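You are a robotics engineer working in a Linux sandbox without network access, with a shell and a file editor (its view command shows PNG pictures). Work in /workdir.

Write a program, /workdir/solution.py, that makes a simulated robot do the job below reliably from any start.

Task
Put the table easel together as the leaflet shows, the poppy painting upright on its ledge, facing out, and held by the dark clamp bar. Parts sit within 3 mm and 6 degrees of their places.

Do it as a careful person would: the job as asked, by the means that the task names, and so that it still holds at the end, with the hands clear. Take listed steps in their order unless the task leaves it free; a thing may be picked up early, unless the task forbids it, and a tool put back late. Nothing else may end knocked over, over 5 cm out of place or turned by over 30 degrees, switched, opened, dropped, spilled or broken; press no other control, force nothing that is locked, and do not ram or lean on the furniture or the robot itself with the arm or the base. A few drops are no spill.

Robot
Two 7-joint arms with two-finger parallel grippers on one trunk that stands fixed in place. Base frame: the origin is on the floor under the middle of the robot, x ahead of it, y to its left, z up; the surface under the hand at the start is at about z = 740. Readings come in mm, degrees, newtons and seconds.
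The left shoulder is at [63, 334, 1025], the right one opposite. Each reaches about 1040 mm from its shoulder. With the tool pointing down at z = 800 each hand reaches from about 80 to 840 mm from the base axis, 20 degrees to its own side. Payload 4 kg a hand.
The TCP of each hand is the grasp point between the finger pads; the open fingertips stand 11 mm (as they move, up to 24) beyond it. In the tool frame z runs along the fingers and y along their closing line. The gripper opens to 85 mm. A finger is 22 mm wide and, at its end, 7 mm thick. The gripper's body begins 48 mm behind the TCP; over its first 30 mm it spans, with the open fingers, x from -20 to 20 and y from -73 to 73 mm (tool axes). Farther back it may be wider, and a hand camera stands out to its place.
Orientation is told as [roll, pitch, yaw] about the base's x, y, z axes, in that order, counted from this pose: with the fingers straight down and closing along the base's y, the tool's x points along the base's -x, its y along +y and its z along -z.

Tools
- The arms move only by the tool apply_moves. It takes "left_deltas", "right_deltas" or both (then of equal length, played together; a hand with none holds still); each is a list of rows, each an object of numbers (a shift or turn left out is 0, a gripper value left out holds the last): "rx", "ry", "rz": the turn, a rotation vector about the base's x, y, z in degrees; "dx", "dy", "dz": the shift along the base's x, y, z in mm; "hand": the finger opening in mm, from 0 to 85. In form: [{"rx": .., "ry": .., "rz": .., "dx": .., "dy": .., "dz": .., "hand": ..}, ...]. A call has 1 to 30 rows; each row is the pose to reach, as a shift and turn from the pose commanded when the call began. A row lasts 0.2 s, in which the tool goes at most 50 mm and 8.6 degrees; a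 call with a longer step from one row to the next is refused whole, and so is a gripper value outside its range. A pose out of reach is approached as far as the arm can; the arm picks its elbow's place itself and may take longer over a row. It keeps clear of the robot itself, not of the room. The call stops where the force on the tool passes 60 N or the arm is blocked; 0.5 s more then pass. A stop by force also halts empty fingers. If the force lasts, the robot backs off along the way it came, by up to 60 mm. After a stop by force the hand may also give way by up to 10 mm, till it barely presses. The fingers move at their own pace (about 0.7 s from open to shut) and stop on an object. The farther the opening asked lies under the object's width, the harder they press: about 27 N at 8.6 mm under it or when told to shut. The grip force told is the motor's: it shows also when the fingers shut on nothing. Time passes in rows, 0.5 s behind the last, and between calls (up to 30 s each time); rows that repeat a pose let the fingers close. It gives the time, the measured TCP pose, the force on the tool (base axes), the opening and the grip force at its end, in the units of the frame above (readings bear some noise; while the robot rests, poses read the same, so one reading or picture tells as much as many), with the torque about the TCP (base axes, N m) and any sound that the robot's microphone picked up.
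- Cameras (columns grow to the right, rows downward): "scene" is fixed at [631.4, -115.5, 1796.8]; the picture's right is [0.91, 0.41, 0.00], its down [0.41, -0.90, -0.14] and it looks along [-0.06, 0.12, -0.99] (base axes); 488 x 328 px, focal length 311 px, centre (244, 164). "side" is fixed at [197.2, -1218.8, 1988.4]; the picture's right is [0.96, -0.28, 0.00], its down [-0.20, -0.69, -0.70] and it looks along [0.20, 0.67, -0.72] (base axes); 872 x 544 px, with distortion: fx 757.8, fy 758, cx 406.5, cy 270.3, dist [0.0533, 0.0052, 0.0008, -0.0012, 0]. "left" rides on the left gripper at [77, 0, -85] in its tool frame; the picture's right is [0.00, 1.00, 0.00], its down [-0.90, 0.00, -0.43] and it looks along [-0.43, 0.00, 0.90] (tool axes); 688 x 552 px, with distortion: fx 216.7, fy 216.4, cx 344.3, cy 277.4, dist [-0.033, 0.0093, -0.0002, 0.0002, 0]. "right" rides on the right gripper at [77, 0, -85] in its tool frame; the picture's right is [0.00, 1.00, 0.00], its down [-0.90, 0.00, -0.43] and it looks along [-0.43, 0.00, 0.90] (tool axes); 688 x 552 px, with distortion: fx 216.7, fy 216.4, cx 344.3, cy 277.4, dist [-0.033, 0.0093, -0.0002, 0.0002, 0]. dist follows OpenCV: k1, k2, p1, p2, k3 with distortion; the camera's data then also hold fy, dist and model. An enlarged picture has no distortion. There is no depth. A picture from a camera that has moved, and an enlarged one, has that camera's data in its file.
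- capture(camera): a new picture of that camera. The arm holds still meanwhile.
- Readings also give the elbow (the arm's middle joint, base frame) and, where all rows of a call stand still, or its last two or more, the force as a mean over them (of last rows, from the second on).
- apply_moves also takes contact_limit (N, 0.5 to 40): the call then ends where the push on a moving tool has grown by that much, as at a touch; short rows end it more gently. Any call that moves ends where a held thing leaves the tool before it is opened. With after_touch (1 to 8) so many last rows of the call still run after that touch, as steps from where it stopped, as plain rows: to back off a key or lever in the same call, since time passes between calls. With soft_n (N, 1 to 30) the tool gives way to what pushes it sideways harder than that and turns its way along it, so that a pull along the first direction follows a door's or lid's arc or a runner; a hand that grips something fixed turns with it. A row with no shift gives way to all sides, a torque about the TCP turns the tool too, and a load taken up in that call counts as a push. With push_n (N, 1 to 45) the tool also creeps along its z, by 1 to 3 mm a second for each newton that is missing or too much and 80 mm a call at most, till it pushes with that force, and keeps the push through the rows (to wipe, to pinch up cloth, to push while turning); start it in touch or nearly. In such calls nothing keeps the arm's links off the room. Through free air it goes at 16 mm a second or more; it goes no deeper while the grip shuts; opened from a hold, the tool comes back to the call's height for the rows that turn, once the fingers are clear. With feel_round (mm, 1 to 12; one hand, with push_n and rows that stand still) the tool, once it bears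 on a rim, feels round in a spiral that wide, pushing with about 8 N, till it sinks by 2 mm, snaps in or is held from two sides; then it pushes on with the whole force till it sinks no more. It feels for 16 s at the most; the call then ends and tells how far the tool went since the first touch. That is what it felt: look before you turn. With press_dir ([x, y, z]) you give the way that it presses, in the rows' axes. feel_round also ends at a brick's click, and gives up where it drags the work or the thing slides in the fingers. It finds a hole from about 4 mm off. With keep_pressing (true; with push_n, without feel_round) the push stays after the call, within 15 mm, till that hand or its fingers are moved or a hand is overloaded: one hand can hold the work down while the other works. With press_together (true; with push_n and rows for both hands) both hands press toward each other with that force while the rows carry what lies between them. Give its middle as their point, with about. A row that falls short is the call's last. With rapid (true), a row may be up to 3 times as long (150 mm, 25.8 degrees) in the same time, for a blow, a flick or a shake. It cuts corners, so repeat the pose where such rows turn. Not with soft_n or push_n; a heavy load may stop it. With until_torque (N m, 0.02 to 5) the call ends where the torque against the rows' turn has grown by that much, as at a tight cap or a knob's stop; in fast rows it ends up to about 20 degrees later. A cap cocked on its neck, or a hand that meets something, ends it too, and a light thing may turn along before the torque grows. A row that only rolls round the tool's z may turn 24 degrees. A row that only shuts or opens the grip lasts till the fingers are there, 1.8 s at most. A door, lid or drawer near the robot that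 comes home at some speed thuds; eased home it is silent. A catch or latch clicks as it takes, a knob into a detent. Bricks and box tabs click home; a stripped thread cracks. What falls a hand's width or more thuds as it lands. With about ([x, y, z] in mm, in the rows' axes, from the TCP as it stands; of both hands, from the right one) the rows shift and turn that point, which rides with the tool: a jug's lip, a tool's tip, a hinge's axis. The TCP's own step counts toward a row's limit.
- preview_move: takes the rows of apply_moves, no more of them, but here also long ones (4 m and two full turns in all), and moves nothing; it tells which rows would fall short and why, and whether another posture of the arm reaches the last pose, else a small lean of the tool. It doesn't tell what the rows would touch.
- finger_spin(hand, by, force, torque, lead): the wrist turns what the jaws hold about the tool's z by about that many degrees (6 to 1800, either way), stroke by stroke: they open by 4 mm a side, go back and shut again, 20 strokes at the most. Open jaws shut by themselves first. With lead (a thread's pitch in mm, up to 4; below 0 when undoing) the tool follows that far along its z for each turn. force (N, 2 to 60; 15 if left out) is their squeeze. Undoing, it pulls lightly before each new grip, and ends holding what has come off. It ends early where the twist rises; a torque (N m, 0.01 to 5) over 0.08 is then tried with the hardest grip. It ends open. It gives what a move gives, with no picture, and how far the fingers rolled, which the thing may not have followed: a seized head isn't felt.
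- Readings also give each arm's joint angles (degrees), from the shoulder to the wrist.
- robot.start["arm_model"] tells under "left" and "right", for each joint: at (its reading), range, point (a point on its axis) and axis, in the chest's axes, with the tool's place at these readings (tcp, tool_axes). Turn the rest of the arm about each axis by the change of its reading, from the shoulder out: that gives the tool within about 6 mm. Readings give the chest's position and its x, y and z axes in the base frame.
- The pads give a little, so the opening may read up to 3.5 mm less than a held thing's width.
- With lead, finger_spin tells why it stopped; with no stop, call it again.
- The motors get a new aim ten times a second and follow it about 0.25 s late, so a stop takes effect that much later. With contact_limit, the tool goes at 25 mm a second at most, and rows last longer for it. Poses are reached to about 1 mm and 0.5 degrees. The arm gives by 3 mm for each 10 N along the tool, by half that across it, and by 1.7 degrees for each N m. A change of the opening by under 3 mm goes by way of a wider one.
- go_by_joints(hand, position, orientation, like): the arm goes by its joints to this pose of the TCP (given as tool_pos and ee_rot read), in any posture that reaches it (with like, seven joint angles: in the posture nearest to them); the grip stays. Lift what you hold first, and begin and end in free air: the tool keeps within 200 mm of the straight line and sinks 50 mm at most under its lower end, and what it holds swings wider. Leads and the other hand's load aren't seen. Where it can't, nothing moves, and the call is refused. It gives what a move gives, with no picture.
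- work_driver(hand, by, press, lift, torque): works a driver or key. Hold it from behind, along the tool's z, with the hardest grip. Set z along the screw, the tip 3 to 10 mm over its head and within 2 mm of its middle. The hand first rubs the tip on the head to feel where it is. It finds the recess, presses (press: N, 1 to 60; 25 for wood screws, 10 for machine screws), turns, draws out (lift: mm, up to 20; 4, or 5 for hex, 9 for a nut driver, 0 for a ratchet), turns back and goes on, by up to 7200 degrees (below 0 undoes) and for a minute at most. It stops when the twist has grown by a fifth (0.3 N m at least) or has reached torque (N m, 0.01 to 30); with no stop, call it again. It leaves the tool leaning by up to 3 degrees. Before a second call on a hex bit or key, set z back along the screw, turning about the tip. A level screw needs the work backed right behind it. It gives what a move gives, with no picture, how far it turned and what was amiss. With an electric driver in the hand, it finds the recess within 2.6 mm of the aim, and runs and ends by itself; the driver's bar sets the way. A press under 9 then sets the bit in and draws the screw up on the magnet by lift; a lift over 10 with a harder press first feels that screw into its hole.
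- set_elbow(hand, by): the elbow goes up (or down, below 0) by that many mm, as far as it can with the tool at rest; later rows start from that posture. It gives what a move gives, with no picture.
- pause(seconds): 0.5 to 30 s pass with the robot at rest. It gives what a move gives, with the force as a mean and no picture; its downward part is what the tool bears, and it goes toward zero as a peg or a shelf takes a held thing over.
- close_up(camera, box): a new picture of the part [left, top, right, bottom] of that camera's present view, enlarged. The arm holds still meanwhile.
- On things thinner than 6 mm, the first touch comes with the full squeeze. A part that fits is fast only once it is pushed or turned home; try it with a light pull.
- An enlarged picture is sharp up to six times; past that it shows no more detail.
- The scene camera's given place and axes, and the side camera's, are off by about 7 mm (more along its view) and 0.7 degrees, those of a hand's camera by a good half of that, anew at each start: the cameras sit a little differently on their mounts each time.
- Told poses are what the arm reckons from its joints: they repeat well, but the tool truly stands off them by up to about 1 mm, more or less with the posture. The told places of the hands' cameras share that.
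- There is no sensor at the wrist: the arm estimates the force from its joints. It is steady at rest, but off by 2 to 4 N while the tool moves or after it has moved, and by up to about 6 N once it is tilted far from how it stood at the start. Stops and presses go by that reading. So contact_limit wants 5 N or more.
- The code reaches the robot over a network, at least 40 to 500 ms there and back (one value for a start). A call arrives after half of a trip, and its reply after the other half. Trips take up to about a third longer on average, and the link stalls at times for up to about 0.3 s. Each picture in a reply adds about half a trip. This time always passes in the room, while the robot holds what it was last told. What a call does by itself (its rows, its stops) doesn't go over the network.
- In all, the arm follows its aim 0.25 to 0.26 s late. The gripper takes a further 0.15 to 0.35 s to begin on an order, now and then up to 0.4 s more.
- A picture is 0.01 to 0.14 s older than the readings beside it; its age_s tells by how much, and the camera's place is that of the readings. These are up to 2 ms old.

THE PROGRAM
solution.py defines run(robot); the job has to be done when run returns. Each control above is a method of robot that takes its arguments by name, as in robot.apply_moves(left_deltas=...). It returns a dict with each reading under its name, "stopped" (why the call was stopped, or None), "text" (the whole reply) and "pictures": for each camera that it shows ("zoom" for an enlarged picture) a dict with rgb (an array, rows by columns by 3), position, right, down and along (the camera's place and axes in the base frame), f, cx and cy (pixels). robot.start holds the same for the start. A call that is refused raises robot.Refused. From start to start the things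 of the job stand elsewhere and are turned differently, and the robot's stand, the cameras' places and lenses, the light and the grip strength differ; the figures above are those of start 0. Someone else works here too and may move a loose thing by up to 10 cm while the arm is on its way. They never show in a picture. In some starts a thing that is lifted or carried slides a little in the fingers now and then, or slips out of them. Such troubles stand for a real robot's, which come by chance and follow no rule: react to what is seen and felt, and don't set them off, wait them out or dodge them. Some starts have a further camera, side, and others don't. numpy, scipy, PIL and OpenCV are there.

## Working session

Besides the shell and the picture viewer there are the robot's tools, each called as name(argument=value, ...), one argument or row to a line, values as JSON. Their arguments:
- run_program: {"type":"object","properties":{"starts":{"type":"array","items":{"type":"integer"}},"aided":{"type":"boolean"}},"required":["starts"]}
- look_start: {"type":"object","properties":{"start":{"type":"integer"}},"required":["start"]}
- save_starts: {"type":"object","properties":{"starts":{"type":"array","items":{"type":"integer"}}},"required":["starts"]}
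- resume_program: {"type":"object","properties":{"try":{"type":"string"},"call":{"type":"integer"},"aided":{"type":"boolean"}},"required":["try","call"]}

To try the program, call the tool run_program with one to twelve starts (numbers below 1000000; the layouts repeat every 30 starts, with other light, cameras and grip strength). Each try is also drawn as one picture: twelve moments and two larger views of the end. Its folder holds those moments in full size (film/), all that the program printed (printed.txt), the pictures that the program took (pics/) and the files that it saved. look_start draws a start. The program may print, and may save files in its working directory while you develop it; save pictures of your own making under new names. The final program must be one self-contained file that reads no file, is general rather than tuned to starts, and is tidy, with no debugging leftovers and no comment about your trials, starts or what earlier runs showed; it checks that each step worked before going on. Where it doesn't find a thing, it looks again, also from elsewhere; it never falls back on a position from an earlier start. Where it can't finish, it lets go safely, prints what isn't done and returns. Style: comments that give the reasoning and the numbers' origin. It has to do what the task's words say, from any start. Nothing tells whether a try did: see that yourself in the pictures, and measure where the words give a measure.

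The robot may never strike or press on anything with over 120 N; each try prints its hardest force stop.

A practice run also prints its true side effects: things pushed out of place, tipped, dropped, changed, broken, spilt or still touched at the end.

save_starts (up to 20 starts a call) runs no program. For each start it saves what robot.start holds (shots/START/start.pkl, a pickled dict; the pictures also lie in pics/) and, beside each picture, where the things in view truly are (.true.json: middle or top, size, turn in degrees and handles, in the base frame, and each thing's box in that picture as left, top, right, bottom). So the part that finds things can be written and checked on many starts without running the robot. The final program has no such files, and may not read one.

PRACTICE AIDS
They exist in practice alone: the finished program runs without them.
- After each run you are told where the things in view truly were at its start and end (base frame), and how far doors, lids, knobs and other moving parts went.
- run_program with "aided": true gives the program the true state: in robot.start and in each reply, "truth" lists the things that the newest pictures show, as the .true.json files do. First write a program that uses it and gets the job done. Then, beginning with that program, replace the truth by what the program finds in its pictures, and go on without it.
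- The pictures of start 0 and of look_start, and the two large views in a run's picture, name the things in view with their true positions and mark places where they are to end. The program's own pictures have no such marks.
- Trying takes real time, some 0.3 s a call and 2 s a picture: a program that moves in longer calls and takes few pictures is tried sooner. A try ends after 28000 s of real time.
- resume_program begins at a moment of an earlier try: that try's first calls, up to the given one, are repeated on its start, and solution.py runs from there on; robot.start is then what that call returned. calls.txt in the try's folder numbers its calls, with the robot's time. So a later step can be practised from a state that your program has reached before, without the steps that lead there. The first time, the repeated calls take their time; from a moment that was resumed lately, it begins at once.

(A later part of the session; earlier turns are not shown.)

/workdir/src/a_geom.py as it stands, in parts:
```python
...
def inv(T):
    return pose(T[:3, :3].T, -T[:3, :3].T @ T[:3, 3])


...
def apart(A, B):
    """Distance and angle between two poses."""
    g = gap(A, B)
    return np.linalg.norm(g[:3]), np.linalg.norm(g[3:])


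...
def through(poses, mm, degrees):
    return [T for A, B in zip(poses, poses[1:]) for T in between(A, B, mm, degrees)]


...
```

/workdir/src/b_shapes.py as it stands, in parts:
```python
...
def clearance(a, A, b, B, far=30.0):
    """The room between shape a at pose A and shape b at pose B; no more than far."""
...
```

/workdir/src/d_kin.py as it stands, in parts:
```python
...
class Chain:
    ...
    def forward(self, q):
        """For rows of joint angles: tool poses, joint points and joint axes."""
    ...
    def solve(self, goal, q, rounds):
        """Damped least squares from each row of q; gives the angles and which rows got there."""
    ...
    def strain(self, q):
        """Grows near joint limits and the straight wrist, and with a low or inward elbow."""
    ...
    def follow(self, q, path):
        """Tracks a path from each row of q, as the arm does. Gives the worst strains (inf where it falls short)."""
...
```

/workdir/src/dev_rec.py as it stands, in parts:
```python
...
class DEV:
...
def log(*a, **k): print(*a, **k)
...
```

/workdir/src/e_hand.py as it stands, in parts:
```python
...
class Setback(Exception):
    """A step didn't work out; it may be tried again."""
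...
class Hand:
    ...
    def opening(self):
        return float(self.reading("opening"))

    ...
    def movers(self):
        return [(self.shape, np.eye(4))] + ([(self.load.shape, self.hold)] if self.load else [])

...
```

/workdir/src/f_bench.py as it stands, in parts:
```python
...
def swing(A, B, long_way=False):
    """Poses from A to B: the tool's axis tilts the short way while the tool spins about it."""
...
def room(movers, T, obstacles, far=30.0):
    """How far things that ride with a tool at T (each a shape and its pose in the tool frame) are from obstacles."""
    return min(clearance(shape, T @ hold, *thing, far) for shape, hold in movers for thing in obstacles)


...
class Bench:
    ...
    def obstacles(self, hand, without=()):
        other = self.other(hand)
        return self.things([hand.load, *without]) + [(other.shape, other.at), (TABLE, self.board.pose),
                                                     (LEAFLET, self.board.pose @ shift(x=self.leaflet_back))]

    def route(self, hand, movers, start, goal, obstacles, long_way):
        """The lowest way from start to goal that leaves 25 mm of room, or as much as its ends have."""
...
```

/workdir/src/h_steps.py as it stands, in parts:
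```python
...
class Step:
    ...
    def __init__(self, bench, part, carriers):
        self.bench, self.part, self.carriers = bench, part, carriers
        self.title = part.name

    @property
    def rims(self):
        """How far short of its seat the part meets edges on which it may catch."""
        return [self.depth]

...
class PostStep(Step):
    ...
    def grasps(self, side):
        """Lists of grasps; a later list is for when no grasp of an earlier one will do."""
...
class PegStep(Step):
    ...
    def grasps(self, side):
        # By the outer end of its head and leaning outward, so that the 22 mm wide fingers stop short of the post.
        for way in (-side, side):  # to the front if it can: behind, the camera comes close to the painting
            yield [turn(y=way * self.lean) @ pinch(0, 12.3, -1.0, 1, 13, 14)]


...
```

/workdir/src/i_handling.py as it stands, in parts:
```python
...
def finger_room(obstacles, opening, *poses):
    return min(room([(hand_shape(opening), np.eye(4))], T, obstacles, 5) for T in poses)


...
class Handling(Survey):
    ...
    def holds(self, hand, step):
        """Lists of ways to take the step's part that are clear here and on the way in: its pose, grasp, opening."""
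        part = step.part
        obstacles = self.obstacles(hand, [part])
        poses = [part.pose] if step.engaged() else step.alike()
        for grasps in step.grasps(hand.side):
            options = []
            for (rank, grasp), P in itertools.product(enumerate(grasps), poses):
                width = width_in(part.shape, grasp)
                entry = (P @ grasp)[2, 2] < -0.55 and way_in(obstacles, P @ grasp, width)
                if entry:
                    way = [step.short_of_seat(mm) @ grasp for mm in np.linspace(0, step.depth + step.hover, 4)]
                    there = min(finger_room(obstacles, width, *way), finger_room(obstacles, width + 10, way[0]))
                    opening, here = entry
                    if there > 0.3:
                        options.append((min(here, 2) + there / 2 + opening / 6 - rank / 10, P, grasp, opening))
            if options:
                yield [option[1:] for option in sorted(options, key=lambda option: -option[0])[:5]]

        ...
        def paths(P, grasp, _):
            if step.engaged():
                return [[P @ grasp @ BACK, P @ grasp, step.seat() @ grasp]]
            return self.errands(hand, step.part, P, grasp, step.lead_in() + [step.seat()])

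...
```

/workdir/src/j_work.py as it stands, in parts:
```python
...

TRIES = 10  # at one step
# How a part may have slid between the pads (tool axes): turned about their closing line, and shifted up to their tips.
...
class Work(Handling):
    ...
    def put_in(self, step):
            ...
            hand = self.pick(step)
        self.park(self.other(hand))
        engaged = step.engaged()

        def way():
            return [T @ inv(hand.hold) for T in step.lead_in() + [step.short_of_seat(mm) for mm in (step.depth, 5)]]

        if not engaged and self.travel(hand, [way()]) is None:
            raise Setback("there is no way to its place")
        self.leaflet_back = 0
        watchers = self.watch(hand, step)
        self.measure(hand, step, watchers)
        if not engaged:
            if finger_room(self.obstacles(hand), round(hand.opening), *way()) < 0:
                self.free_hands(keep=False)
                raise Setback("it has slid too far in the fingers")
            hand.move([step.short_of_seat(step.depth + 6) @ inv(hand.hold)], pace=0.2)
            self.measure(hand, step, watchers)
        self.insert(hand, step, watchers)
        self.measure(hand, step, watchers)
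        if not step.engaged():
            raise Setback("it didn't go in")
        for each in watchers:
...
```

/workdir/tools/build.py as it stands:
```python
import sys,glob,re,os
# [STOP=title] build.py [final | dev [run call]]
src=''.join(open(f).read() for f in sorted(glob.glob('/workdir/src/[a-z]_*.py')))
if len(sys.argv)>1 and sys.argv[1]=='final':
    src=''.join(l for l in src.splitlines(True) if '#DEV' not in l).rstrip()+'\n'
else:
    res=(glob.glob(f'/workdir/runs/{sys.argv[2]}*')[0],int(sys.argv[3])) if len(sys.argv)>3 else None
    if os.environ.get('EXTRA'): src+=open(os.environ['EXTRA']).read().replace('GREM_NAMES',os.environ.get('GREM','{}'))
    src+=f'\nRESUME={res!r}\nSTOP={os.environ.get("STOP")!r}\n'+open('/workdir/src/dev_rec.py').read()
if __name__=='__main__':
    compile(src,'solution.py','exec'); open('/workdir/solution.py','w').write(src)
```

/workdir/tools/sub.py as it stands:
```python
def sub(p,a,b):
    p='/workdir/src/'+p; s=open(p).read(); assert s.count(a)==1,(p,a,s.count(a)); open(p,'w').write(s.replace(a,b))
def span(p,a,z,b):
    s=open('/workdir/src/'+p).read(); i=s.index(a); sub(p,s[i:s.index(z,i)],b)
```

```bash
cd /workdir && cat > /tmp/p.py <<'E'
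_g=Bench.go_by_rows
def g(self, hand, paths, opening, limit):
    if hand.load and np.isfinite(limit):
        for (k, path), long_way in itertools.product(enumerate(paths), (False, True)):
            way = swing(hand.at, path[0], long_way)
            s=hand.chain.follow(hand.joints, way + path)[0]
            r=self.route(hand, hand.movers(), hand.at, path[0], self.obstacles(hand), long_way)
            print('GBR',limit,k,long_way,s,'route',r and (max(T[2,3] for T in r),hand.chain.follow(hand.joints, r + path)[0]),'arriving',room(hand.movers(),path[0],self.obstacles(hand)), path[0][:3,3],path[0][:3,2],path[0][:3,0])
            if not r:
                print([ (round(clearance(sh,path[0]@h,*th),1)) for sh,h in hand.movers() for th in self.obstacles(hand)])
    return _g(self, hand, paths, opening, limit)
Bench.go_by_rows=g
E
OMP_NUM_THREADS=1 PATCH=/tmp/p.py timeout 300 python3 tools/replay.py 059_start126 from=160 2>&1 | cut -c1-220 | head -50; grep -A22 "INSPECT left peg" runs/058_start186/dev.txt | cut -c1-200 | grep -v -E "cand|framed"; grep -B1 -A9 "grasp right peg" runs/058_start186/dev.txt | tail -12 | cut -c1-200
```

```text
   #161 t=328.6 l apply [366.5, 20.6, 940.2] [25.7, -11.5, -94.4] F [-1.6, -0.6, -2.3] o 23.5 0.1 J [115, 31, 87, 126, -54, 32, -83] 
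   #163 t=332.9 l apply [444.8, 396.3, 1087.6] [-0.2, -0.2, -134.9] F [0.6, -0.4, 1.3] o 23.5 0.0 J [41, 18, 71, 88, -17, 86, -14] 
   #164 t=335.2 l apply [444.7, 396.2, 1087.7] [-0.2, -0.1, -134.9] F [0.7, -0.7, 1.1] o 85.3 0.1 J [41, 18, 71, 88, -17, 86, -14] 
posture change right 11.089457380693966 [ 34.77  14.7   60.53  88.48 -12.83  84.31 -63.78]
   #166 t=339.8 r apply [440.5, -405.1, 1088.0] [-0.3, 0.0, 135.2] F [1.0, 0.5, -1.5] o 32.4 0.0 J [-27, 11, -19, 86, 3, 82, -37] 
   #167 t=342.1 r apply [440.6, -405.1, 1087.8] [-0.3, 0.0, 135.2] F [1.1, 0.9, -1.1] o 85.3 0.2 J [-27, 11, -19, 86, 3, 82, -37] 
   #168 t=346.6 r go_by [440.8, -405.4, 1087.9] [0.1, 0.0, 89.9] F [0.5, 0.9, -0.8] o 85.3 0.1 J [34, 14, 60, 88, -12, 84, -63] 
posture change right 13.317058602245131 [ 16.45  11.05  34.74  87.97  -6.32  82.95 -71.44]
   #169 t=348.9 r go_by [440.4, -406.1, 1087.9] [-0.2, 0.0, 89.9] F [0.5, -0.3, -1.2] o 85.3 0.0 J [15, 10, 33, 88, -6, 82, -71] 
   #171 t=353.1 r apply [313.7, -167.1, 836.2] [0.2, -13.2, 89.0] F [1.7, 0.4, -0.9] o 27.5 0.0 J [27, 19, 9, 136, -38, 25, -75] 
grasp right peg 1 2 0
pick peg [ 315.2  -135.83  754.45] [ -38.94    0.76 -175.73] (1.0, 93) err [ 0.2   0.17 -0.55]
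   #173 t=354.8 r apply [314.7, -163.0, 821.7] [0.2, -13.1, 90.0] F [1.5, -0.8, -2.7] o 27.5 0.2 J [25, 21, 6, 136, -41, 22, -71] 
   #174 t=357.4 r apply [315.1, -153.3, 777.7] [0.2, -13.1, 90.0] F [1.6, -0.1, -0.8] o 27.5 0.0 J [17, 30, -6, 137, -53, 11, -60] {'contact_limit': 10}
   #175 t=359.1 r apply [315.2, -153.3, 778.0] [0.2, -13.1, 90.1] F [3.0, -0.1, -0.7] o 14.0 38.9 J [17, 30, -6, 137, -53, 11, -60] 
   #176 t=361.4 r apply [315.0, -152.6, 823.0] [0.2, -13.1, 90.1] F [0.8, 0.3, -2.2] o 14.0 38.9 J [28, 21, 7, 135, -41, 23, -73] 
GBR 12.0 0 False 30.395162393121335 route (np.float64(1068.0), np.float64(inf)) arriving 13.99980661368338 [ 415.4  -204.74  834.92] [ 0.41  0.22 -0.88] [ 0.09 -0.97 -0.2 ]
GBR 12.0 0 True inf route (np.float64(1068.0), np.float64(inf)) arriving 13.99980661368338 [ 415.4  -204.74  834.92] [ 0.41  0.22 -0.88] [ 0.09 -0.97 -0.2 ]
posture change right 10.613176828956371 [ 42.    19.    74.21  88.65 -18.3   86.2  -57.4 ]
   #178 t=366.6 r apply [440.2, -404.9, 1088.6] [0.3, 0.0, 90.1] F [1.2, -0.2, -1.5] o 14.0 38.5 J [14, 11, 31, 87, -5, 83, -72] 
   #179 t=369.1 r go_by [440.2, -405.6, 1087.9] [0.3, 0.2, 90.2] F [0.5, 0.6, -0.6] o 14.0 38.1 J [40, 18, 71, 88, -16, 85, -58] 
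GBR 24.0 0 False 10.457953751120316 route (np.float64(1087.9), np.float64(inf)) arriving 13.99980661368338 [ 415.4  -204.74  834.92] [ 0.41  0.22 -0.88] [ 0.09 -0.97 -0.2 ]
GBR 24.0 0 True inf route (np.float64(1087.9), np.float64(inf)) arriving 13.99980661368338 [ 415.4  -204.74  834.92] [ 0.41  0.22 -0.88] [ 0.09 -0.97 -0.2 ]
GBR 24.0 0 False 10.457953751120316 route (np.float64(1087.9), np.float64(inf)) arriving 13.99980661368338 [ 415.4  -204.74  834.92] [ 0.41  0.22 -0.88] [ 0.09 -0.97 -0.2 ]
GBR 24.0 0 True inf route (np.float64(1087.9), np.float64(inf)) arriving 13.99980661368338 [ 415.4  -204.74  834.92] [ 0.41  0.22 -0.88] [ 0.09 -0.97 -0.2 ]
The right peg: there is no way to its place.
board [418.62 -85.73 748.07] 0.81 202
review base [424.79 -87.3  767.14] [-0.25  0.07 -0.51] (0.99, 136) err None
review ledge [392.26 168.88 770.03] [ 0.01 -0.13 -0.08] (1.0, 13) err [ 0.26 -1.12  0.03]
review painting [ 464.92 -326.09  809.03] [-0.1  -0.05 -0.18] (0.0, 0) err [-0.08 -1.09  1.03]
review clamp bar [507.57 225.32 762.91] [   1.16    3.31 -162.07] (0.0, 0) err [ 0.57 -1.68 -0.09]
review top rail [ 528.87 -375.25  755.75] [   0.01   -0.14 -154.88] (0.0, 0) err [-0.13 -1.25  0.75]
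CHECKPOINT 181 cpu 7
GBR 12.0 0 False 10.542904312441484 route (np.float64(1087.9), np.float64(inf)) arriving 13.999806613683383 [ 414.4  -204.72  834.92] [ 0.41  0.22 -0.88] [ 0.09 -0.97 -0.2 ]
GBR 12.0 0 True inf route (np.float64(1087.9), np.float64(inf)) arriving 13.999806613683383 [ 414.4  -204.72  834.92] [ 0.41  0.22 -0.88] [ 0.09 -0.97 -0.2 ]
posture change right 10.636323841709313 [ 42.    19.    74.21  88.65 -18.3   86.2  -57.4 ]
   #182 t=371.6 r go_by [440.2, -405.6, 1087.9] [0.3, 0.2, 90.2] F [0.1, 0.4, -0.6] o 14.0 39.3 J [40, 18, 71, 88, -16, 85, -58] 
GBR 24.0 0 False 10.541881937770086 route (np.float64(1087.9), np.float64(inf)) arriving 13.999806613683383 [ 414.4  -204.72  834.92] [ 0.41  0.22 -0.88] [ 0.09 -0.97 -0.2 ]
GBR 24.0 0 True inf route (np.float64(1087.9), np.float64(inf)) arriving 13.999806613683383 [ 414.4  -204.72  834.92] [ 0.41  0.22 -0.88] [ 0.09 -0.97 -0.2 ]
GBR 24.0 0 False 10.541881937770086 route (np.float64(1087.9), np.float64(inf)) arriving 13.999806613683383 [ 414.4  -204.72  834.92] [ 0.41  0.22 -0.88] [ 0.09 -0.97 -0.2 ]
GBR 24.0 0 True inf route (np.float64(1087.9), np.float64(inf)) arriving 13.999806613683383 [ 414.4  -204.72  834.92] [ 0.41  0.22 -0.88] [ 0.09 -0.97 -0.2 ]
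The right peg: there is no way to its place.
GBR 12.0 0 False 8.010016011901286 route (np.float64(1087.9), np.float64(8.069082180189948)) arriving 22.431380482526826 [ 315.17 -153.55  822.56] [ 0.    0.22 -0.97] [-0.   -0.97 -0.22]
GBR 12.0 0 True inf route (np.float64(1087.9), np.float64(inf)) arriving 22.431380482526826 [ 315.17 -153.55  822.56] [ 0.    0.22 -0.97] [-0.   -0.97 -0.22]
   #184 t=377.0 r apply [315.2, -153.8, 823.0] [-0.4, -13.3, 89.7] F [0.8, -0.9, -1.4] o 14.0 38.2 J [58, 27, 47, 137, -62, 37, -49] 
   #185 t=379.7 r apply [315.0, -153.1, 778.0] [-0.5, -13.4, 89.8] F [1.6, 0.1, 0.9] o 14.0 39.5 J [51, 35, 40, 139, -80, 34, -32] {'contact_limit': 10}
   #186 t=381.3 r apply [315.1, -153.1, 778.0] [0.0, -13.2, 89.7] F [0.9, -0.4, -1.4] o 23.5 0.1 J [52, 35, 40, 139, -78, 35, -33] 
   #187 t=383.6 r apply [315.5, -166.9, 836.4] [0.0, -13.2, 89.7] F [0.8, -0.5, -1.8] o 23.5 0.1 J [57, 24, 49, 137, -56, 38, -52] 
   #189 t=387.0 r apply [232.1, -58.0, 1055.0] [-0.2, -0.3, 89.9] F [0.3, 0.3, -1.7] o 23.5 0.0 J [133, 22, 103, 104, -22, 81, -115] 
   #192 t=389.8 r apply [343.7, -58.1, 1062.6] [-0.2, -0.2, 89.9] F [0.1, -0.9, -1.1] o 23.5 0.0 J [99, 25, 82, 92, -25, 84, -104] 
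INSPECT left peg 160 (array([ 0.56,  0.61, -0.08, -3.05,  1.7 , -2.22]), np.True_)
CHECKPOINT 160 cpu 98
   #161 t=307.2 l apply [363.4, 25.8, 939.2] [26.4, -12.4, -95.5] F [0.4, -1.0, 0.2] o 24.0 0.1 J [116, 27, 85, 128, -54, 28, -81] 
   #163 t=311.1 l apply [437.3, 404.9, 1087.5] [0.4, 0.2, -134.9] F [-1.8, -0.9, 0.8] o 24.0 0.1 J [114, -18, 110, 89, 16, 83, -49] 
   #164 t=313.3 l apply [438.1, 405.0, 1087.5] [0.0, 0.1, -134.9] F [-2.6, -1.2, 1.1] o 84.8 0.1 J [115, -18, 110, 89, 17, 84, -50] 
   #165 t=321.2 l go_by [437.6, 404.6, 1087.8] [0.1, -0.1, -135.0] F [-0.2, -0.1, 1.0] o 84.8 0.1 J [-45, 14, -44, 86, 10, 83, -44] 
posture change right 10.668924548609928 [ 24.08  11.62  44.54  88.62  -8.18  83.11 110.86]
   #167 t=325.6 r apply [438.1, -404.4, 1087.7] [-0.2, 0.0, 135.3] F [0.2, 1.2, -1.1] o 31.6 0.1 J [-34, 12, -29, 86, 5, 82, -39] 
   #168 t=327.6 r apply [438.2, -404.4, 1087.6] [-0.2, 0.0, 135.2] F [0.4, 1.0, -0.7] o 85.2 0.0 J [-34, 12, -28, 86, 5, 82, -39] 
   #169 t=335.9 r go_by [437.9, -404.8, 1088.6] [-0.2, 0.0, -90.2] F [0.6, 1.1, -1.9] o 85.2 0.1 J [22, 11, 41, 88, -7, 83, 110] 
   #171 t=340.3 r apply [313.8, -105.4, 835.2] [0.1, -13.0, -88.4] F [0.9, -0.2, -0.5] o 27.6 0.0 J [61, 29, 16, 115, 2, 44, 43] 
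grasp right peg 1 2 0
pick peg [ 313.5  -137.53  756.66] [ -1.29 -25.11   5.07] (0.53, 94) err [-1.5  -1.53  1.66]
The right peg: it no longer lies where it was seen.
   #174 t=344.4 r apply [231.6, -213.9, 1053.5] [0.3, -0.1, -89.9] F [0.0, 0.7, -1.3] o 27.6 0.1 J [61, -15, 19, 117, 5, 77, 46] 
   #177 t=347.1 r apply [397.4, -214.1, 1053.6] [0.3, -0.1, -89.9] F [-1.5, -0.4, -0.7] o 27.6 0.0 J [50, 7, 36, 98, -4, 75, 76] 
board [420.09 -85.23 747.93] 0.89 459
review base [425.02 -84.67 766.25] [0.39 0.21 0.18] (0.93, 631) err [ 0.02  0.33 -0.75]
review ledge [392.19 170.19 770.8 ] [0.24 0.07 0.02] (0.0, 0) err [0.19 0.19 0.8 ]
review painting [ 464.9  -325.43  808.43] [-0.02  0.12 -0.09] (0.99, 338) err [-0.1  -0.43  0.43]
review clamp bar [507.23 227.33 763.64] [   1.      3.78 -161.82] (0.0, 0) err [0.23 0.33 0.64]
review top rail [ 528.78 -374.03  755.8 ] [   0.      0.18 -154.54] (1.0, 74) err [-0.22 -0.03  0.8 ]
   #180 t=350.2 r apply [231.0, -214.5, 1054.0] [0.3, -0.1, -89.9] F [0.4, 0.4, -1.0] o 27.6 0.1 J [62, -15, 20, 117, 5, 77, 46] 
--
   #191 t=376.8 r apply [315.0, -167.3, 835.6] [0.2, -12.7, 89.6] F [-0.3, 3.0, -0.6] o 28.4 0.0 J [27, 19, 9, 135, -36, 25, -76] 
grasp right peg 1 2 0
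pick peg [ 314.91 -135.65  754.71] [ -38.92    0.82 -175.65] (1.0, 94) err [-0.09  0.35 -0.29]
   #193 t=378.3 r apply [314.5, -163.0, 821.2] [0.2, -12.7, 89.6] F [-0.4, 0.5, 0.0] o 28.4 0.0 J [26, 21, 7, 136, -41, 22, -72] 
   #194 t=380.8 r apply [315.1, -152.6, 777.6] [0.2, -12.7, 89.6] F [-1.1, 0.2, 0.2] o 28.4 0.1 J [18, 30, -5, 137, -53, 11, -61] {'contact_limit': 10}
   #195 t=382.4 r apply [314.9, -152.7, 777.5] [0.2, -12.7, 90.1] F [-1.3, 1.2, 0.2] o 14.0 28.0 J [18, 30, -5, 137, -52, 11, -61] 
   #196 t=384.6 r apply [315.2, -152.7, 822.6] [0.1, -12.7, 90.1] F [-1.5, 0.6, -1.8] o 14.0 27.7 J [29, 22, 8, 135, -41, 23, -73] 
posture change right 9.762646557663587 [ 35.15  14.28  60.57  88.93 -12.47  84.08 -64.04]
   #198 t=390.3 r apply [438.3, -404.5, 1087.2] [0.4, 0.1, 90.0] F [0.0, 2.6, -0.5] o 14.0 27.9 J [15, 10, 32, 88, -5, 83, -72] 
   #199 t=392.2 r go_by [437.8, -405.4, 1087.6] [0.2, 0.1, 90.0] F [0.3, 0.5, -0.2] o 14.0 28.1 J [35, 14, 61, 88, -12, 84, -63] 
   #201 t=398.5 r apply [417.0, -202.2, 835.7] [-25.7, -11.9, 97.9] F [1.4, -0.3, 1.0] o 14.0 28.1 J [48, 27, 47, 144, -111, 32, 13] 
```

```bash
cd /workdir && cat > /tmp/p.py <<'E'
_g=Bench.go_by_rows
def g(self, hand, paths, opening, limit):
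    if hand.load and limit==24:
        path=paths[0]
        r=self.route(hand, hand.movers(), hand.at, path[0], self.obstacles(hand), False)
        c=hand.chain
        print(c.low,c.high)
        for rounds in (4,12):
            q=hand.joints
            for T in through(r+path,60,15):
                q,ok=c.solve(T,q,rounds); print(T[:3,3],q[0].round(),ok,c.strain(q),apart(c.forward(q)[0][0],T))
        raise SystemExit
    return _g(self, hand, paths, opening, limit)
Bench.go_by_rows=g
E
OMP_NUM_THREADS=1 PATCH=/tmp/p.py timeout 300 python3 tools/replay.py 059_start126 from=160 2>&1 | sed 's/np.float64//g' | cut -c1-170 | tail -42; grep -A24 "#199 " runs/058_start186/dev.txt | grep " r apply" | cut -c1-170
```

```text
   #168 t=346.6 r go_by [440.8, -405.4, 1087.9] [0.1, 0.0, 89.9] F [0.5, 0.9, -0.8] o 85.3 0.1 J [34, 14, 60, 88, -12, 84, -63] 
posture change right 13.317058602245131 [ 16.45  11.05  34.74  87.97  -6.32  82.95 -71.44]
   #169 t=348.9 r go_by [440.4, -406.1, 1087.9] [-0.2, 0.0, 89.9] F [0.5, -0.3, -1.2] o 85.3 0.0 J [15, 10, 33, 88, -6, 82, -71] 
   #171 t=353.1 r apply [313.7, -167.1, 836.2] [0.2, -13.2, 89.0] F [1.7, 0.4, -0.9] o 27.5 0.0 J [27, 19, 9, 136, -38, 25, -75] 
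grasp right peg 1 2 0
pick peg [ 315.2  -135.83  754.45] [ -38.94    0.76 -175.73] (1.0, 93) err [ 0.2   0.17 -0.55]
   #173 t=354.8 r apply [314.7, -163.0, 821.7] [0.2, -13.1, 90.0] F [1.5, -0.8, -2.7] o 27.5 0.2 J [25, 21, 6, 136, -41, 22, -71] 
   #174 t=357.4 r apply [315.1, -153.3, 777.7] [0.2, -13.1, 90.0] F [1.6, -0.1, -0.8] o 27.5 0.0 J [17, 30, -6, 137, -53, 11, -60] {'contact_limit': 10}
   #175 t=359.1 r apply [315.2, -153.3, 778.0] [0.2, -13.1, 90.1] F [3.0, -0.1, -0.7] o 14.0 38.9 J [17, 30, -6, 137, -53, 11, -60] 
   #176 t=361.4 r apply [315.0, -152.6, 823.0] [0.2, -13.1, 90.1] F [0.8, 0.3, -2.2] o 14.0 38.9 J [28, 21, 7, 135, -41, 23, -73] 
posture change right 10.613176828956371 [ 42.    19.    74.21  88.65 -18.3   86.2  -57.4 ]
   #178 t=366.6 r apply [440.2, -404.9, 1088.6] [0.3, 0.0, 90.1] F [1.2, -0.2, -1.5] o 14.0 38.5 J [14, 11, 31, 87, -5, 83, -72] 
   #179 t=369.1 r go_by [440.2, -405.6, 1087.9] [0.3, 0.2, 90.2] F [0.5, 0.6, -0.6] o 14.0 38.1 J [40, 18, 71, 88, -16, 85, -58] 
[-175. -126. -175.    2. -175. -117. -175.] [175. 126. 175. 145. 175. 117. 175.]
[ 440.2 -405.6 1087.9] [ 41.  18.  71.  88. -17.  86. -59.] [ True] [0.3] ((1.581995963355303e-09), (3.6396499299660203e-10))
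[ 434.   -355.38 1085.9 ] [ 57.   8.  75.  96. -13.  77. -70.] [ True] [0.12] ((0.00010694414442554268), (2.2784092808333217e-05))
[ 427.8  -305.17 1083.91] [ 74.  -7.  70. 103.   1.  66. -93.] [ True] [0.] ((0.001943654672839409), (0.00040835524485880815))
[ 421.6  -254.95 1081.91] [  72.  -14.   55.  110.    8.   57. -108.] [ True] [0.] ((0.00026777360004375347), (6.123180069725841e-05))
[ 415.4  -204.74 1079.92] [  70.  -16.   43.  116.   12.   48. -119.] [ True] [0.02] ((9.127032694456025e-06), (2.3815815259270407e-06))
[ 415.4  -204.74 1030.92] [  72.  -13.   48.  124.   10.   37. -116.] [ True] [0.86] ((4.6231575952099976e-05), (1.103107369169482e-05))
[ 415.4  -204.74  981.92] [  78.   -7.   60.  131.    2.   26. -106.] [ True] [2.75] ((0.001836554147142908), (0.00031720790985755514))
[ 415.4  -204.74  932.92] [ 82.   7.  76. 137. -50.  22. -51.] [False] [5.57] ((0.14791150916991924), (0.024366787576494197))
[ 415.4  -204.74  883.92] [ 56.  16.  52. 142. -88.  22. -13.] [ True] [8.35] ((0.0021640756805990525), (0.0005110136355567216))
[ 415.4  -204.74  834.92] [  49.   28.   48.  145. -114.   31.   13.] [ True] [11.01] ((1.9777715898735089), (0.194229156709443))
[ 415.4  -204.74  834.92] [  49.   28.   48.  145. -114.   31.   13.] [ True] [11.01] ((1.9772518123087057), (0.19425946059025806))
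[ 415.51 -190.74  834.92] [  52.   28.   47.  145. -116.   30.   11.] [ True] [10.77] ((2.7083914843912223e-06), (7.876114984705564e-07))
[ 415.61 -177.74  834.92] [  54.   28.   46.  144. -117.   28.    9.] [ True] [10.36] ((2.7667249693988017e-06), (8.266134992124609e-07))
[ 440.2 -405.6 1087.9] [ 41.  18.  71.  88. -17.  86. -59.] [ True] [0.3] ((4.547473508864641e-13), (2.94178596212377e-14))
[ 434.   -355.38 1085.9 ] [ 57.   8.  75.  96. -13.  77. -70.] [ True] [0.12] ((3.8131724593878115e-13), (1.49576358068051e-14))
[ 427.8  -305.17 1083.91] [ 74.  -7.  70. 103.   1.  66. -93.] [ True] [0.] ((5.115907697472721e-13), (4.26215526168454e-14))
[ 421.6  -254.95 1081.91] [  72.  -14.   55.  110.    8.   57. -108.] [ True] [0.] ((3.639754730461873e-13), (7.320346416168935e-15))
[ 415.4  -204.74 1079.92] [  70.  -16.   43.  116.   12.   48. -119.] [ True] [0.02] ((3.1776437161565096e-13), (3.7113308484977614e-14))
[ 415.4  -204.74 1030.92] [  72.  -13.   48.  124.   10.   37. -116.] [ True] [0.86] ((2.360884497795176e-13), (2.320872396200244e-14))
[ 415.4  -204.74  981.92] [  78.   -7.   60.  131.    2.   26. -106.] [ True] [2.75] ((1.2247745318299645e-12), (5.860977655769724e-14))
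[ 415.4  -204.74  932.92] [ 82.   7.  76. 137. -50.  22. -51.] [ True] [5.56] ((2.144074304525904e-09), (2.3263515348270734e-10))
[ 415.4  -204.74  883.92] [ 56.  16.  52. 142. -88.  22. -13.] [ True] [8.35] ((4.91859833046725e-12), (1.081727264951571e-12))
[ 415.4  -204.74  834.92] [  49.   28.   47.  145. -114.   31.   13.] [ True] [11.01] ((1.9633123487724562), (0.1928544445197413))
[ 415.4  -204.74  834.92] [  49.   28.   47.  145. -114.   31.   13.] [ True] [11.01] ((1.9593476212741008), (0.19245494532272034))
[ 415.51 -190.74  834.92] [  52.   28.   47.  145. -116.   30.   11.] [ True] [10.76] ((5.961788066145752e-13), (1.7510696344582386e-14))
[ 415.61 -177.74  834.92] [  54.   28.   46.  144. -117.   28.    9.] [ True] [10.35] ((4.856703836433968e-13), (2.2835913489118166e-14))
replay differs at 180: close_up / preview_move
cpu 4 real 3
   #201 t=398.5 r apply [417.0, -202.2, 835.7] [-25.7, -11.9, 97.9] F [1.4, -0.3, 1.0] o 14.0 28.1 J [48, 27, 47, 144, -111, 32, 13] 
   #209 t=409.9 r apply [415.5, -192.4, 834.7] [-25.6, -12.0, 93.0] F [0.8, -0.3, -0.2] o 14.0 27.5 J [53, 27, 47, 144, -117, 29, 10] 
   #213 t=411.7 r apply [415.6, -185.1, 834.7] [-26.1, -11.8, 94.4] F [0.1, -0.7, -0.4] o 14.0 27.7 J [54, 28, 47, 144, -118, 29, 11] {'contact_limit': 10}
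   #214 t=413.6 r apply [415.4, -176.4, 834.0] [-26.0, -11.7, 94.7] F [1.2, 0.2, 0.2] o 14.0 28.1 J [55, 28, 46, 144, -119, 28, 10] 
   #215 t=414.8 r apply [415.5, -167.1, 834.1] [-26.0, -11.5, 94.6] F [0.0, -3.0, -1.0] o 14.0 27.8 J [57, 28, 46, 143, -120, 27, 8] {'contact_limit': 10}
   #216 t=415.9 r apply [415.2, -166.7, 834.1] [-26.0, -11.4, 94.4] F [-0.5, -5.1, 0.0] o 14.0 27.5 J [57, 28, 46, 143, -120, 26, 8] {'contact_limit': 5}
   #217 t=416.7 r apply [415.2, -166.7, 834.1] [-26.0, -11.5, 94.6] F [-0.5, -2.5, -1.0] o 14.0 28.0 J [57, 28, 46, 143, -120, 27, 8] 
   #221 t=419.0 r apply [415.5, -165.8, 833.7] [-26.1, -11.7, 94.6] F [0.8, 0.9, 0.0] o 24.0 0.1 J [57, 28, 46, 143, -120, 27, 8] 
```

```bash
cd /workdir && python3 - <<'E'
exec(open('tools/sub.py').read())
sub('h_steps.py','''        self.title = part.name

    @property
    def rims(self):
        """How far''','''        self.title = part.name
        self.dead_ends = []  # grasps with which the arm then found no way to the part's place

    @property
    def rims(self):
        """How far''')
sub('i_handling.py','''        """Lists of ways to take the step's part that are clear here and on the way in: its pose, grasp, opening."""
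        part = step.part
''','''        """Lists of ways to take the step's part that are clear here and on the way in: its pose, grasp, opening."""
        def failures(grasps):
            return sum(np.allclose(*pair) for pair in itertools.product(grasps, step.dead_ends))

        part = step.part
''')
sub('i_handling.py','''        for grasps in step.grasps(hand.side):
''','''        for grasps in sorted(step.grasps(hand.side), key=failures):
''')
sub('j_work.py','''            raise Setback("there is no way to its place")
''','''            step.dead_ends.append(inv(hand.hold))
            raise Setback("there is no way to its place")
''')
sub('j_work.py','TRIES = 10  # at one step','TRIES = 15  # at one step; a part that has fallen may take three of them to get back into the right grasp')
E
STOP="right peg" python3 tools/build.py dev 059_start126 160
```

```text
(no output)
```

resume_program(
  try="059_start126",
  call=160,
  aided=true,
)

```text
start 126: the program ran to its end; ended at 581 s after 141 calls; force stops 0; side effects: none; picture: runs/060_start126/film.png
truly, at the start (base frame, mm): easel post middle [320.0, 169.0, 763.0], turned 85.0 degrees; easel peg middle [315.0, -34.0, 755.0], turned -164.0 degrees; easel post middle [320.0, -339.0, 763.0], turned 94.0 degrees; easel peg middle [315.0, -136.0, 755.0], turned -164.0 degrees; easel ledge middle [392.0, 170.0, 770.0], turned -90.0 degrees; poppy painting middle [465.0, -325.0, 808.0], turned -90.0 degrees; dark clamp bar middle [507.0, 227.0, 763.0], turned 108.0 degrees; easel top rail middle [529.0, -374.0, 755.0], turned -65.0 degrees; table easel leaflet middle [706.0, -47.0, 873.0], turned -84.0 degrees; easel base middle [425.0, -85.0, 767.0], turned -90.0 degrees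; table easel drawing board middle [420.0, -85.0, 751.0], turned -90.0 degrees
truly, at the end (base frame, mm): easel post middle [426.0, -25.0, 881.0], turned 90.0 degrees; easel peg middle [427.0, -17.0, 814.0], turned 166.0 degrees; easel post middle [426.0, -145.0, 881.0], turned 89.0 degrees; easel peg middle [426.0, -153.0, 814.0], turned 166.0 degrees; easel ledge middle [392.0, 170.0, 770.0], turned -90.0 degrees; poppy painting middle [465.0, -325.0, 808.0], turned -90.0 degrees; dark clamp bar middle [507.0, 227.0, 763.0], turned 108.0 degrees; easel top rail middle [529.0, -374.0, 755.0], turned -65.0 degrees
The right peg: there is no way to its place.
The right peg: there is no way to its place.
The right peg: it has slid too far in the fingers.
The right peg: it has slid too far in the fingers.
cpu 21 real 279
```

```bash
cd /workdir && grep -v -E "cand|framed|^review|^board" runs/060_start126/dev.txt | cut -c1-190 | sed -n 28,120p | grep -v -E "\] (base|post) \["
```

```text
   #187 t=382.9 r apply [316.5, -166.9, 836.6] [0.1, -13.1, 90.1] F [0.6, 0.0, -0.7] o 23.5 0.1 J [58, 24, 50, 136, -56, 39, -52] 
   #189 t=386.4 r apply [233.6, -58.2, 1054.9] [0.1, -0.3, 90.4] F [0.3, 0.4, -0.2] o 23.5 0.1 J [132, 22, 103, 104, -22, 81, -115] 
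   #192 t=389.4 r apply [344.6, -58.8, 1062.7] [0.1, -0.3, 90.4] F [0.0, -0.9, -0.6] o 23.5 0.0 J [98, 25, 82, 91, -25, 85, -104] 
CHECKPOINT 193 cpu 7
   #195 t=393.8 r apply [316.3, -167.7, 836.1] [0.0, -12.9, 90.0] F [0.4, -0.2, -1.3] o 27.5 0.0 J [59, 25, 52, 136, -57, 39, -51] 
grasp right peg 1 2 0
pick peg [ 315.65 -135.83  754.64] [  38.95    0.43 -175.68] (1.0, 93) err [ 0.65  0.17 -0.36]
   #197 t=395.6 r apply [317.1, -163.6, 821.7] [0.0, -12.9, 90.5] F [0.2, -0.6, -0.5] o 27.5 0.0 J [57, 27, 49, 137, -61, 38, -47] 
   #198 t=398.2 r apply [316.2, -153.5, 777.8] [0.0, -12.8, 90.5] F [0.9, -0.1, -0.3] o 27.5 0.1 J [53, 35, 41, 138, -77, 36, -33] {'contact_limit': 10}
   #199 t=400.0 r apply [316.2, -153.4, 777.9] [0.0, -12.9, 90.5] F [0.3, -0.2, -0.4] o 14.0 38.5 J [53, 35, 41, 138, -77, 36, -33] 
   #200 t=402.3 r apply [316.6, -153.2, 822.6] [0.0, -12.9, 90.5] F [1.2, -0.1, -1.6] o 14.0 39.3 J [58, 27, 48, 136, -61, 38, -50] 
posture change right 0.28908866610673145 [-15.03  10.57  -4.48  86.92   0.83  82.54 -79.49]
   #202 t=407.8 r apply [441.2, -405.1, 1088.1] [0.1, 0.1, 135.3] F [0.8, 0.1, -1.0] o 14.0 38.5 J [36, 15, 63, 88, -13, 84, -17] 
   #203 t=411.7 r go_by [440.6, -405.7, 1087.9] [0.1, -0.3, 90.0] F [1.1, -0.1, -0.5] o 14.0 39.0 J [-14, 10, -3, 86, 0, 82, -79] 
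   #205 t=417.0 r apply [433.5, -204.3, 835.2] [25.4, -11.5, 84.4] F [0.9, 0.4, -0.4] o 14.0 38.8 J [1, 43, -8, 93, -11, 67, -94] 
   #207 t=421.2 l apply [504.2, 13.5, 830.5] [-0.3, -14.9, 179.5] F [-1.9, 0.4, 0.7] o 45.1 0.0 J [49, 57, 40, 66, -38, 83, -8] 
   #208 t=424.2 l apply [491.3, 13.3, 782.4] [-0.3, -14.9, 179.5] F [-2.5, -0.8, 0.8] o 45.1 0.0 J [50, 59, 38, 71, -39, 76, -6] {'contact_limit': 10}
   #209 t=426.0 l apply [491.5, 13.2, 782.7] [-0.1, -14.8, 179.5] F [-3.0, -2.0, 2.8] o 21.9 39.0 J [50, 59, 38, 71, -39, 76, -6] 
  moved [-0.33 -0.21 -0.39 -0.54  0.37  0.85] peg [ 423.29 -187.07  814.42] [  -0.13   -3.7  -179.02] (0.99, 131) err [ 0.29 -1.07  0.42]
  rel [ -2.05 -33.3   -0.41  -2.07  -0.14   2.38]
   #213 t=428.5 l apply [491.7, 13.4, 782.6] [-0.1, -14.7, 179.5] F [-1.9, 0.2, 0.6] o 32.4 0.0 J [50, 59, 38, 71, -39, 76, -6] 
   #214 t=430.7 l apply [507.2, 12.8, 841.1] [0.0, -14.7, 179.5] F [-2.0, 0.4, -1.5] o 32.4 0.1 J [49, 56, 40, 65, -37, 84, -8] 
   #216 t=435.0 l apply [444.2, 396.1, 1087.9] [-0.1, 0.2, -135.0] F [0.3, -0.3, -1.6] o 32.4 0.1 J [42, 18, 71, 88, -17, 85, -15] 
   #217 t=437.1 l apply [444.3, 396.1, 1087.9] [-0.1, 0.2, -135.0] F [0.2, -0.1, -1.4] o 85.3 0.0 J [42, 18, 71, 88, -17, 85, -15] 
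   #219 t=443.6 r apply [315.8, -153.6, 822.9] [-0.5, -15.0, 90.3] F [1.0, -0.2, -1.5] o 14.0 38.8 J [5, 23, -19, 136, -22, 16, -91] 
   #220 t=446.2 r apply [316.0, -153.8, 778.0] [-0.5, -15.0, 90.3] F [0.2, 0.5, -0.4] o 14.0 38.8 J [3, 33, -22, 138, -23, 4, -88] {'contact_limit': 10}
   #221 t=447.9 r apply [316.0, -153.8, 778.0] [-0.5, -15.0, 90.3] F [0.5, -0.2, -2.0] o 23.5 0.1 J [3, 33, -22, 138, -23, 4, -88] 
   #222 t=450.1 r apply [315.8, -169.7, 835.8] [-0.5, -15.0, 90.3] F [1.7, 0.5, -2.1] o 23.5 0.0 J [1, 20, -19, 136, -22, 19, -88] 
The right peg: it has slid too far in the fingers.
   #224 t=453.4 r apply [232.0, -58.5, 1055.0] [-0.2, 0.2, 89.8] F [1.6, 0.2, -0.8] o 23.5 0.1 J [46, 2, -11, 102, 0, 75, -148] 
   #227 t=456.2 r apply [343.0, -58.9, 1063.2] [-0.2, 0.2, 89.8] F [1.0, -0.1, -0.6] o 23.5 0.0 J [38, 11, -6, 90, 1, 78, -135] 
CHECKPOINT 228 cpu 12
   #230 t=461.1 r apply [314.7, -166.6, 836.4] [-0.2, -12.4, 90.0] F [0.8, -0.3, -1.0] o 27.5 0.1 J [13, 19, -9, 135, -22, 22, -90] 
grasp right peg 1 2 0
pick peg [ 315.5  -135.05  754.58] [-38.94  -0.53 175.63] (1.0, 93) err [ 0.5  -0.05 -0.42]
   #232 t=462.8 r apply [315.3, -162.8, 821.8] [-0.2, -12.4, 90.1] F [1.4, -0.6, -1.1] o 27.5 0.0 J [13, 22, -10, 136, -24, 18, -89] 
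   #233 t=465.5 r apply [315.2, -152.8, 777.8] [-0.2, -12.4, 90.0] F [1.3, 0.0, -1.0] o 27.5 0.0 J [11, 31, -15, 137, -27, 7, -87] {'contact_limit': 10}
   #234 t=467.4 r apply [315.2, -152.9, 777.8] [0.0, -12.9, 90.0] F [1.2, -0.3, -2.1] o 14.0 39.0 J [10, 31, -16, 137, -27, 7, -86] 
   #235 t=469.6 r apply [315.6, -152.4, 823.1] [-0.1, -12.9, 90.0] F [1.0, -0.5, -1.2] o 14.0 38.9 J [14, 22, -10, 135, -25, 18, -90] 
   #237 t=476.2 r apply [433.7, -203.1, 835.4] [25.4, -11.3, 83.2] F [0.1, -0.5, -0.7] o 14.0 38.7 J [7, 42, 2, 93, -18, 68, -89] 
   #239 t=480.4 l apply [504.5, 14.0, 831.0] [-0.2, -14.9, 179.4] F [-1.3, 0.7, 0.8] o 44.8 0.1 J [49, 57, 40, 66, -37, 83, -8] 
   #240 t=483.3 l apply [491.1, 14.3, 782.9] [-0.2, -14.9, 179.4] F [-1.7, 0.7, 0.4] o 44.8 0.1 J [49, 59, 38, 71, -39, 76, -6] {'contact_limit': 10}
   #241 t=485.0 l apply [491.2, 13.9, 783.3] [-0.1, -14.9, 179.5] F [-1.2, -1.5, 1.6] o 21.9 38.4 J [49, 59, 38, 71, -39, 76, -6] 
  moved [-0.3  -0.48 -0.33  0.08  0.03 -0.  ] peg [ 423.71 -185.9   814.9 ] [  0.21   4.53 179.4 ] (0.97, 132) err [-0.29 -0.9   0.9 ]
  rel [ -1.78 -32.68   0.08  -2.56  -0.15   1.1 ]
   #245 t=487.7 l apply [491.4, 14.0, 782.4] [-0.1, -14.9, 179.5] F [-1.1, -0.3, 0.3] o 32.4 0.1 J [49, 59, 38, 71, -39, 76, -6] 
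   #246 t=489.9 l apply [507.3, 13.4, 840.7] [0.0, -14.9, 179.5] F [-2.0, -0.1, -1.0] o 32.4 0.1 J [48, 56, 40, 65, -37, 84, -8] 
   #248 t=494.1 l apply [444.2, 396.5, 1087.9] [-0.2, 0.0, -134.8] F [-1.5, -1.1, 0.0] o 32.4 0.1 J [41, 18, 70, 88, -16, 85, -15] 
   #249 t=496.4 l apply [444.2, 396.5, 1088.0] [-0.2, 0.0, -134.8] F [-1.4, -1.0, 0.0] o 85.3 0.0 J [41, 18, 70, 88, -16, 85, -15] 
   #251 t=503.1 r apply [315.7, -153.3, 822.7] [-0.3, -15.2, 90.3] F [1.0, -0.4, -1.5] o 14.0 38.7 J [12, 22, -10, 136, -34, 18, -79] 
   #252 t=505.7 r apply [316.3, -152.9, 778.3] [-0.3, -15.2, 90.3] F [1.9, -0.1, -1.5] o 14.0 39.5 J [5, 32, -19, 138, -39, 5, -72] {'contact_limit': 10}
   #253 t=507.2 r apply [316.1, -152.9, 778.2] [-0.3, -15.2, 90.3] F [2.1, -0.4, -1.5] o 23.5 0.0 J [5, 32, -19, 138, -39, 5, -72] 
   #254 t=509.5 r apply [316.0, -168.4, 835.6] [-0.3, -15.2, 90.3] F [1.1, -0.9, -2.2] o 23.5 0.1 J [9, 19, -10, 136, -30, 21, -79] 
The right peg: it has slid too far in the fingers.
   #256 t=512.8 r apply [232.0, -58.1, 1055.4] [0.0, 0.2, 90.2] F [1.5, 0.1, -1.5] o 23.5 0.1 J [64, 2, 7, 102, 0, 75, -146] 
   #259 t=515.6 r apply [343.2, -57.8, 1062.7] [0.0, 0.2, 90.2] F [0.4, -0.2, -2.0] o 23.5 0.0 J [54, 11, 13, 90, -2, 78, -130] 
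CHECKPOINT 260 cpu 16
   #262 t=521.3 r apply [314.4, -165.5, 835.8] [0.1, -12.6, 88.8] F [1.2, 0.3, -1.0] o 27.5 0.1 J [21, 19, 1, 135, -31, 23, -83] 
grasp right peg 1 2 0
pick peg [ 315.21 -134.19  754.76] [-38.86  -0.3  175.17] (1.0, 93) err [ 0.21 -0.19 -0.24]
   #264 t=523.0 r apply [314.8, -161.9, 822.2] [0.1, -12.6, 89.3] F [1.1, -0.4, -1.7] o 27.5 0.1 J [20, 21, -1, 136, -33, 20, -80] 
   #265 t=525.7 r apply [314.5, -151.6, 777.9] [0.1, -12.6, 89.3] F [1.5, 0.2, -1.8] o 27.5 0.1 J [14, 31, -11, 137, -41, 8, -74] {'contact_limit': 10}
   #266 t=527.3 r apply [314.6, -151.5, 778.1] [0.1, -12.6, 89.3] F [1.7, 0.1, -1.6] o 14.0 38.4 J [14, 31, -11, 137, -41, 8, -74] 
   #267 t=529.5 r apply [314.8, -151.6, 822.7] [0.1, -12.6, 89.3] F [1.1, 0.0, -1.5] o 14.0 38.9 J [23, 21, 0, 135, -34, 20, -81] 
   #269 t=536.1 r apply [434.3, -202.5, 834.6] [25.6, -11.4, 83.0] F [1.4, -0.6, -2.0] o 14.0 39.5 J [15, 43, 14, 93, -25, 71, -82] 
   #271 t=540.2 l apply [504.0, 14.5, 830.5] [-0.4, -14.7, 179.9] F [-0.9, 0.8, 0.5] o 45.1 0.1 J [48, 56, 39, 66, -36, 82, -9] 
   #272 t=543.1 l apply [491.7, 14.3, 782.3] [-0.4, -14.9, 179.8] F [-2.2, -0.7, 2.0] o 45.1 0.1 J [49, 59, 38, 71, -39, 76, -7] {'contact_limit': 10}
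   #273 t=544.9 l apply [491.9, 14.1, 782.7] [-0.2, -14.8, 179.8] F [-2.6, 0.0, 1.3] o 21.9 38.6 J [49, 59, 38, 71, -39, 76, -7] 
  moved [-0.23 -0.41 -0.34  0.09 -0.12 -0.17] peg [ 424.87 -185.13  815.42] [  0.05   1.72 179.6 ] (0.97, 130) err [-0.13 -1.13  0.42]
  rel [ -1.   -31.98   0.67  -0.8   -0.33   1.21]
   #277 t=547.6 r apply [435.0, -194.5, 833.9] [25.8, -11.7, 81.9] F [0.3, -0.4, -1.0] o 14.0 38.6 J [15, 43, 14, 93, -26, 70, -83] 
  moved [-0.41 -0.36 -0.25 -0.01  0.03 -0.67] peg [ 425.47 -177.35  814.89] [  0.24   1.06 177.18] (1.0, 139) err [-0.53 -1.35  0.89]
  rel [ -0.82 -24.46   0.03  -0.41  -0.21  -1.75]
   #281 t=549.9 r apply [436.1, -186.4, 834.3] [25.8, -11.8, 83.8] F [0.3, -0.3, -1.8] o 14.0 38.7 J [16, 43, 13, 92, -25, 71, -83] {'contact_limit': 10}
   #282 t=552.0 r apply [436.6, -178.5, 833.8] [26.0, -12.2, 83.7] F [2.4, -0.8, -1.2] o 14.0 38.7 J [16, 43, 13, 92, -26, 71, -84] 
  peck 0 [0. 0. 0.] [ 0.25  4.4   0.03  0.11 -0.07  0.1 ]
   #283 t=553.2 r apply [436.7, -169.8, 833.8] [26.0, -12.0, 83.7] F [1.1, -2.5, -0.9] o 14.0 39.1 J [17, 44, 13, 91, -26, 71, -85] {'contact_limit': 10}
   #284 t=554.4 r apply [436.9, -168.6, 833.7] [26.0, -11.9, 83.7] F [1.7, -4.9, 0.5] o 14.0 38.7 J [17, 44, 13, 91, -26, 71, -85] {'contact_limit': 5}
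   #285 t=555.4 r apply [436.8, -168.8, 833.7] [26.0, -12.1, 83.7] F [1.4, -2.0, 0.4] o 14.0 38.7 J [17, 44, 13, 91, -26, 71, -85] 
  moved [-0.35 -0.48 -0.2  -0.23  0.    0.37] peg [ 426.36 -151.42  814.63] [  -0.55   -0.56 -179.91] (1.0, 80) err [-0.64 -1.42  0.63]
  rel [ 0.1  -0.32  0.2   0.11  0.19  0.92]
   #289 t=558.0 r apply [436.8, -168.2, 833.1] [26.0, -12.1, 83.7] F [1.5, -1.2, -2.1] o 23.5 0.0 J [17, 44, 13, 91, -26, 71, -85] 
   #290 t=560.2 r apply [461.6, -182.6, 885.8] [26.0, -12.1, 83.7] F [0.5, -0.1, -0.9] o 23.5 0.1 J [16, 41, 14, 84, -24, 81, -87] 
```

```bash
cd /workdir && python3 - <<'E'
exec(open('tools/sub.py').read())
sub('j_work.py','''            if finger_room(self.obstacles(hand), round(hand.opening), *way()) < 0:
''','''            log('FINGER ROOM', step.title, finger_room(self.obstacles(hand), round(hand.opening), *way()))  #DEV
            if finger_room(self.obstacles(hand), round(hand.opening), *way()) < 0:
''')
E
export OMP_NUM_THREADS=1
(timeout 500 python3 tools/replay.py 060_start126 | grep -E "FINGER|differs|^The"; timeout 500 python3 tools/replay.py 059_start16 from=100| grep -E "FINGER|differs|^The"; timeout 500 python3 tools/replay.py 058_start201 from=100| grep -E "FINGER|differs|^The" ) > /tmp/a.txt &
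timeout 550 python3 tools/replay.py 058_start191 from=100 | grep -E "FINGER|differs|^The|  rel" | grep -B1 -E "FINGER|^The" | head -40; wait; cat /tmp/a.txt
```

```text
The right post: it slipped out of the fingers.
The right post: it slipped out of the fingers.
  rel [-0.21  1.02 62.74  0.11 -0.34 -0.06]
FINGER ROOM right post 5
--
  rel [ 1.62 33.18 -2.1   3.89  0.35 -0.01]
FINGER ROOM left peg 4.942118927255951
--
  rel [  0.2  -31.83  -1.71  -3.68   0.27   3.16]
FINGER ROOM right peg -2.3005627792083345
The right peg: it slipped out of the fingers.
  rel [  2.65 -32.31   1.88  -0.88  -0.58   1.97]
FINGER ROOM right peg -0.05342714345465538
The right peg: it has slid too far in the fingers.
  rel [  1.63 -33.27  -0.26  -0.06  -0.47   2.91]
FINGER ROOM right peg -0.20921271351160442
The right peg: it has slid too far in the fingers.
The right peg: it had to be set down otherwise first.
  rel [  1.22 -31.72  -0.1   -1.37  -0.1    2.73]
FINGER ROOM right peg 5
--
  rel [ 0.2  -0.02  0.37 -0.24 -0.3   0.46]
The ledge: it slipped out of the fingers.
  rel [ -0.14  -1.02 218.82   0.31  -0.65   0.13]
FINGER ROOM ledge 5
--
  rel [-60.61   2.89  34.97   0.05   0.05  -0.35]
FINGER ROOM painting 5
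--
  rel [-1.42  0.23 87.35  0.01  0.1  -0.38]
FINGER ROOM clamp bar 5
--
  rel [-0.   -0.7  48.3  -0.09  0.06  0.42]
FINGER ROOM top rail 5
--
  rel [-0.2   0.24 -0.03  0.22 -0.28 -0.29]
The easel is together and has been checked.
The right peg: there is no way to its place.
The right peg: there is no way to its place.
FINGER ROOM right peg -0.9571682143820652
The right peg: it has slid too far in the fingers.
FINGER ROOM right peg -0.8691174987198451
The right peg: it has slid too far in the fingers.
FINGER ROOM right peg 0.5408283509505765
The ledge: the left arm fell short.
FINGER ROOM right post 5
FINGER ROOM left peg 4.658984619177977
FINGER ROOM right peg 5
FINGER ROOM ledge 5
FINGER ROOM painting 5
FINGER ROOM clamp bar 5
FINGER ROOM top rail 5
The easel is together and has been checked.
FINGER ROOM right post 5
FINGER ROOM left peg 5
FINGER ROOM right peg 5
FINGER ROOM ledge 5
FINGER ROOM painting 5
FINGER ROOM clamp bar 5
FINGER ROOM top rail 5
The easel is together and has been checked.
```

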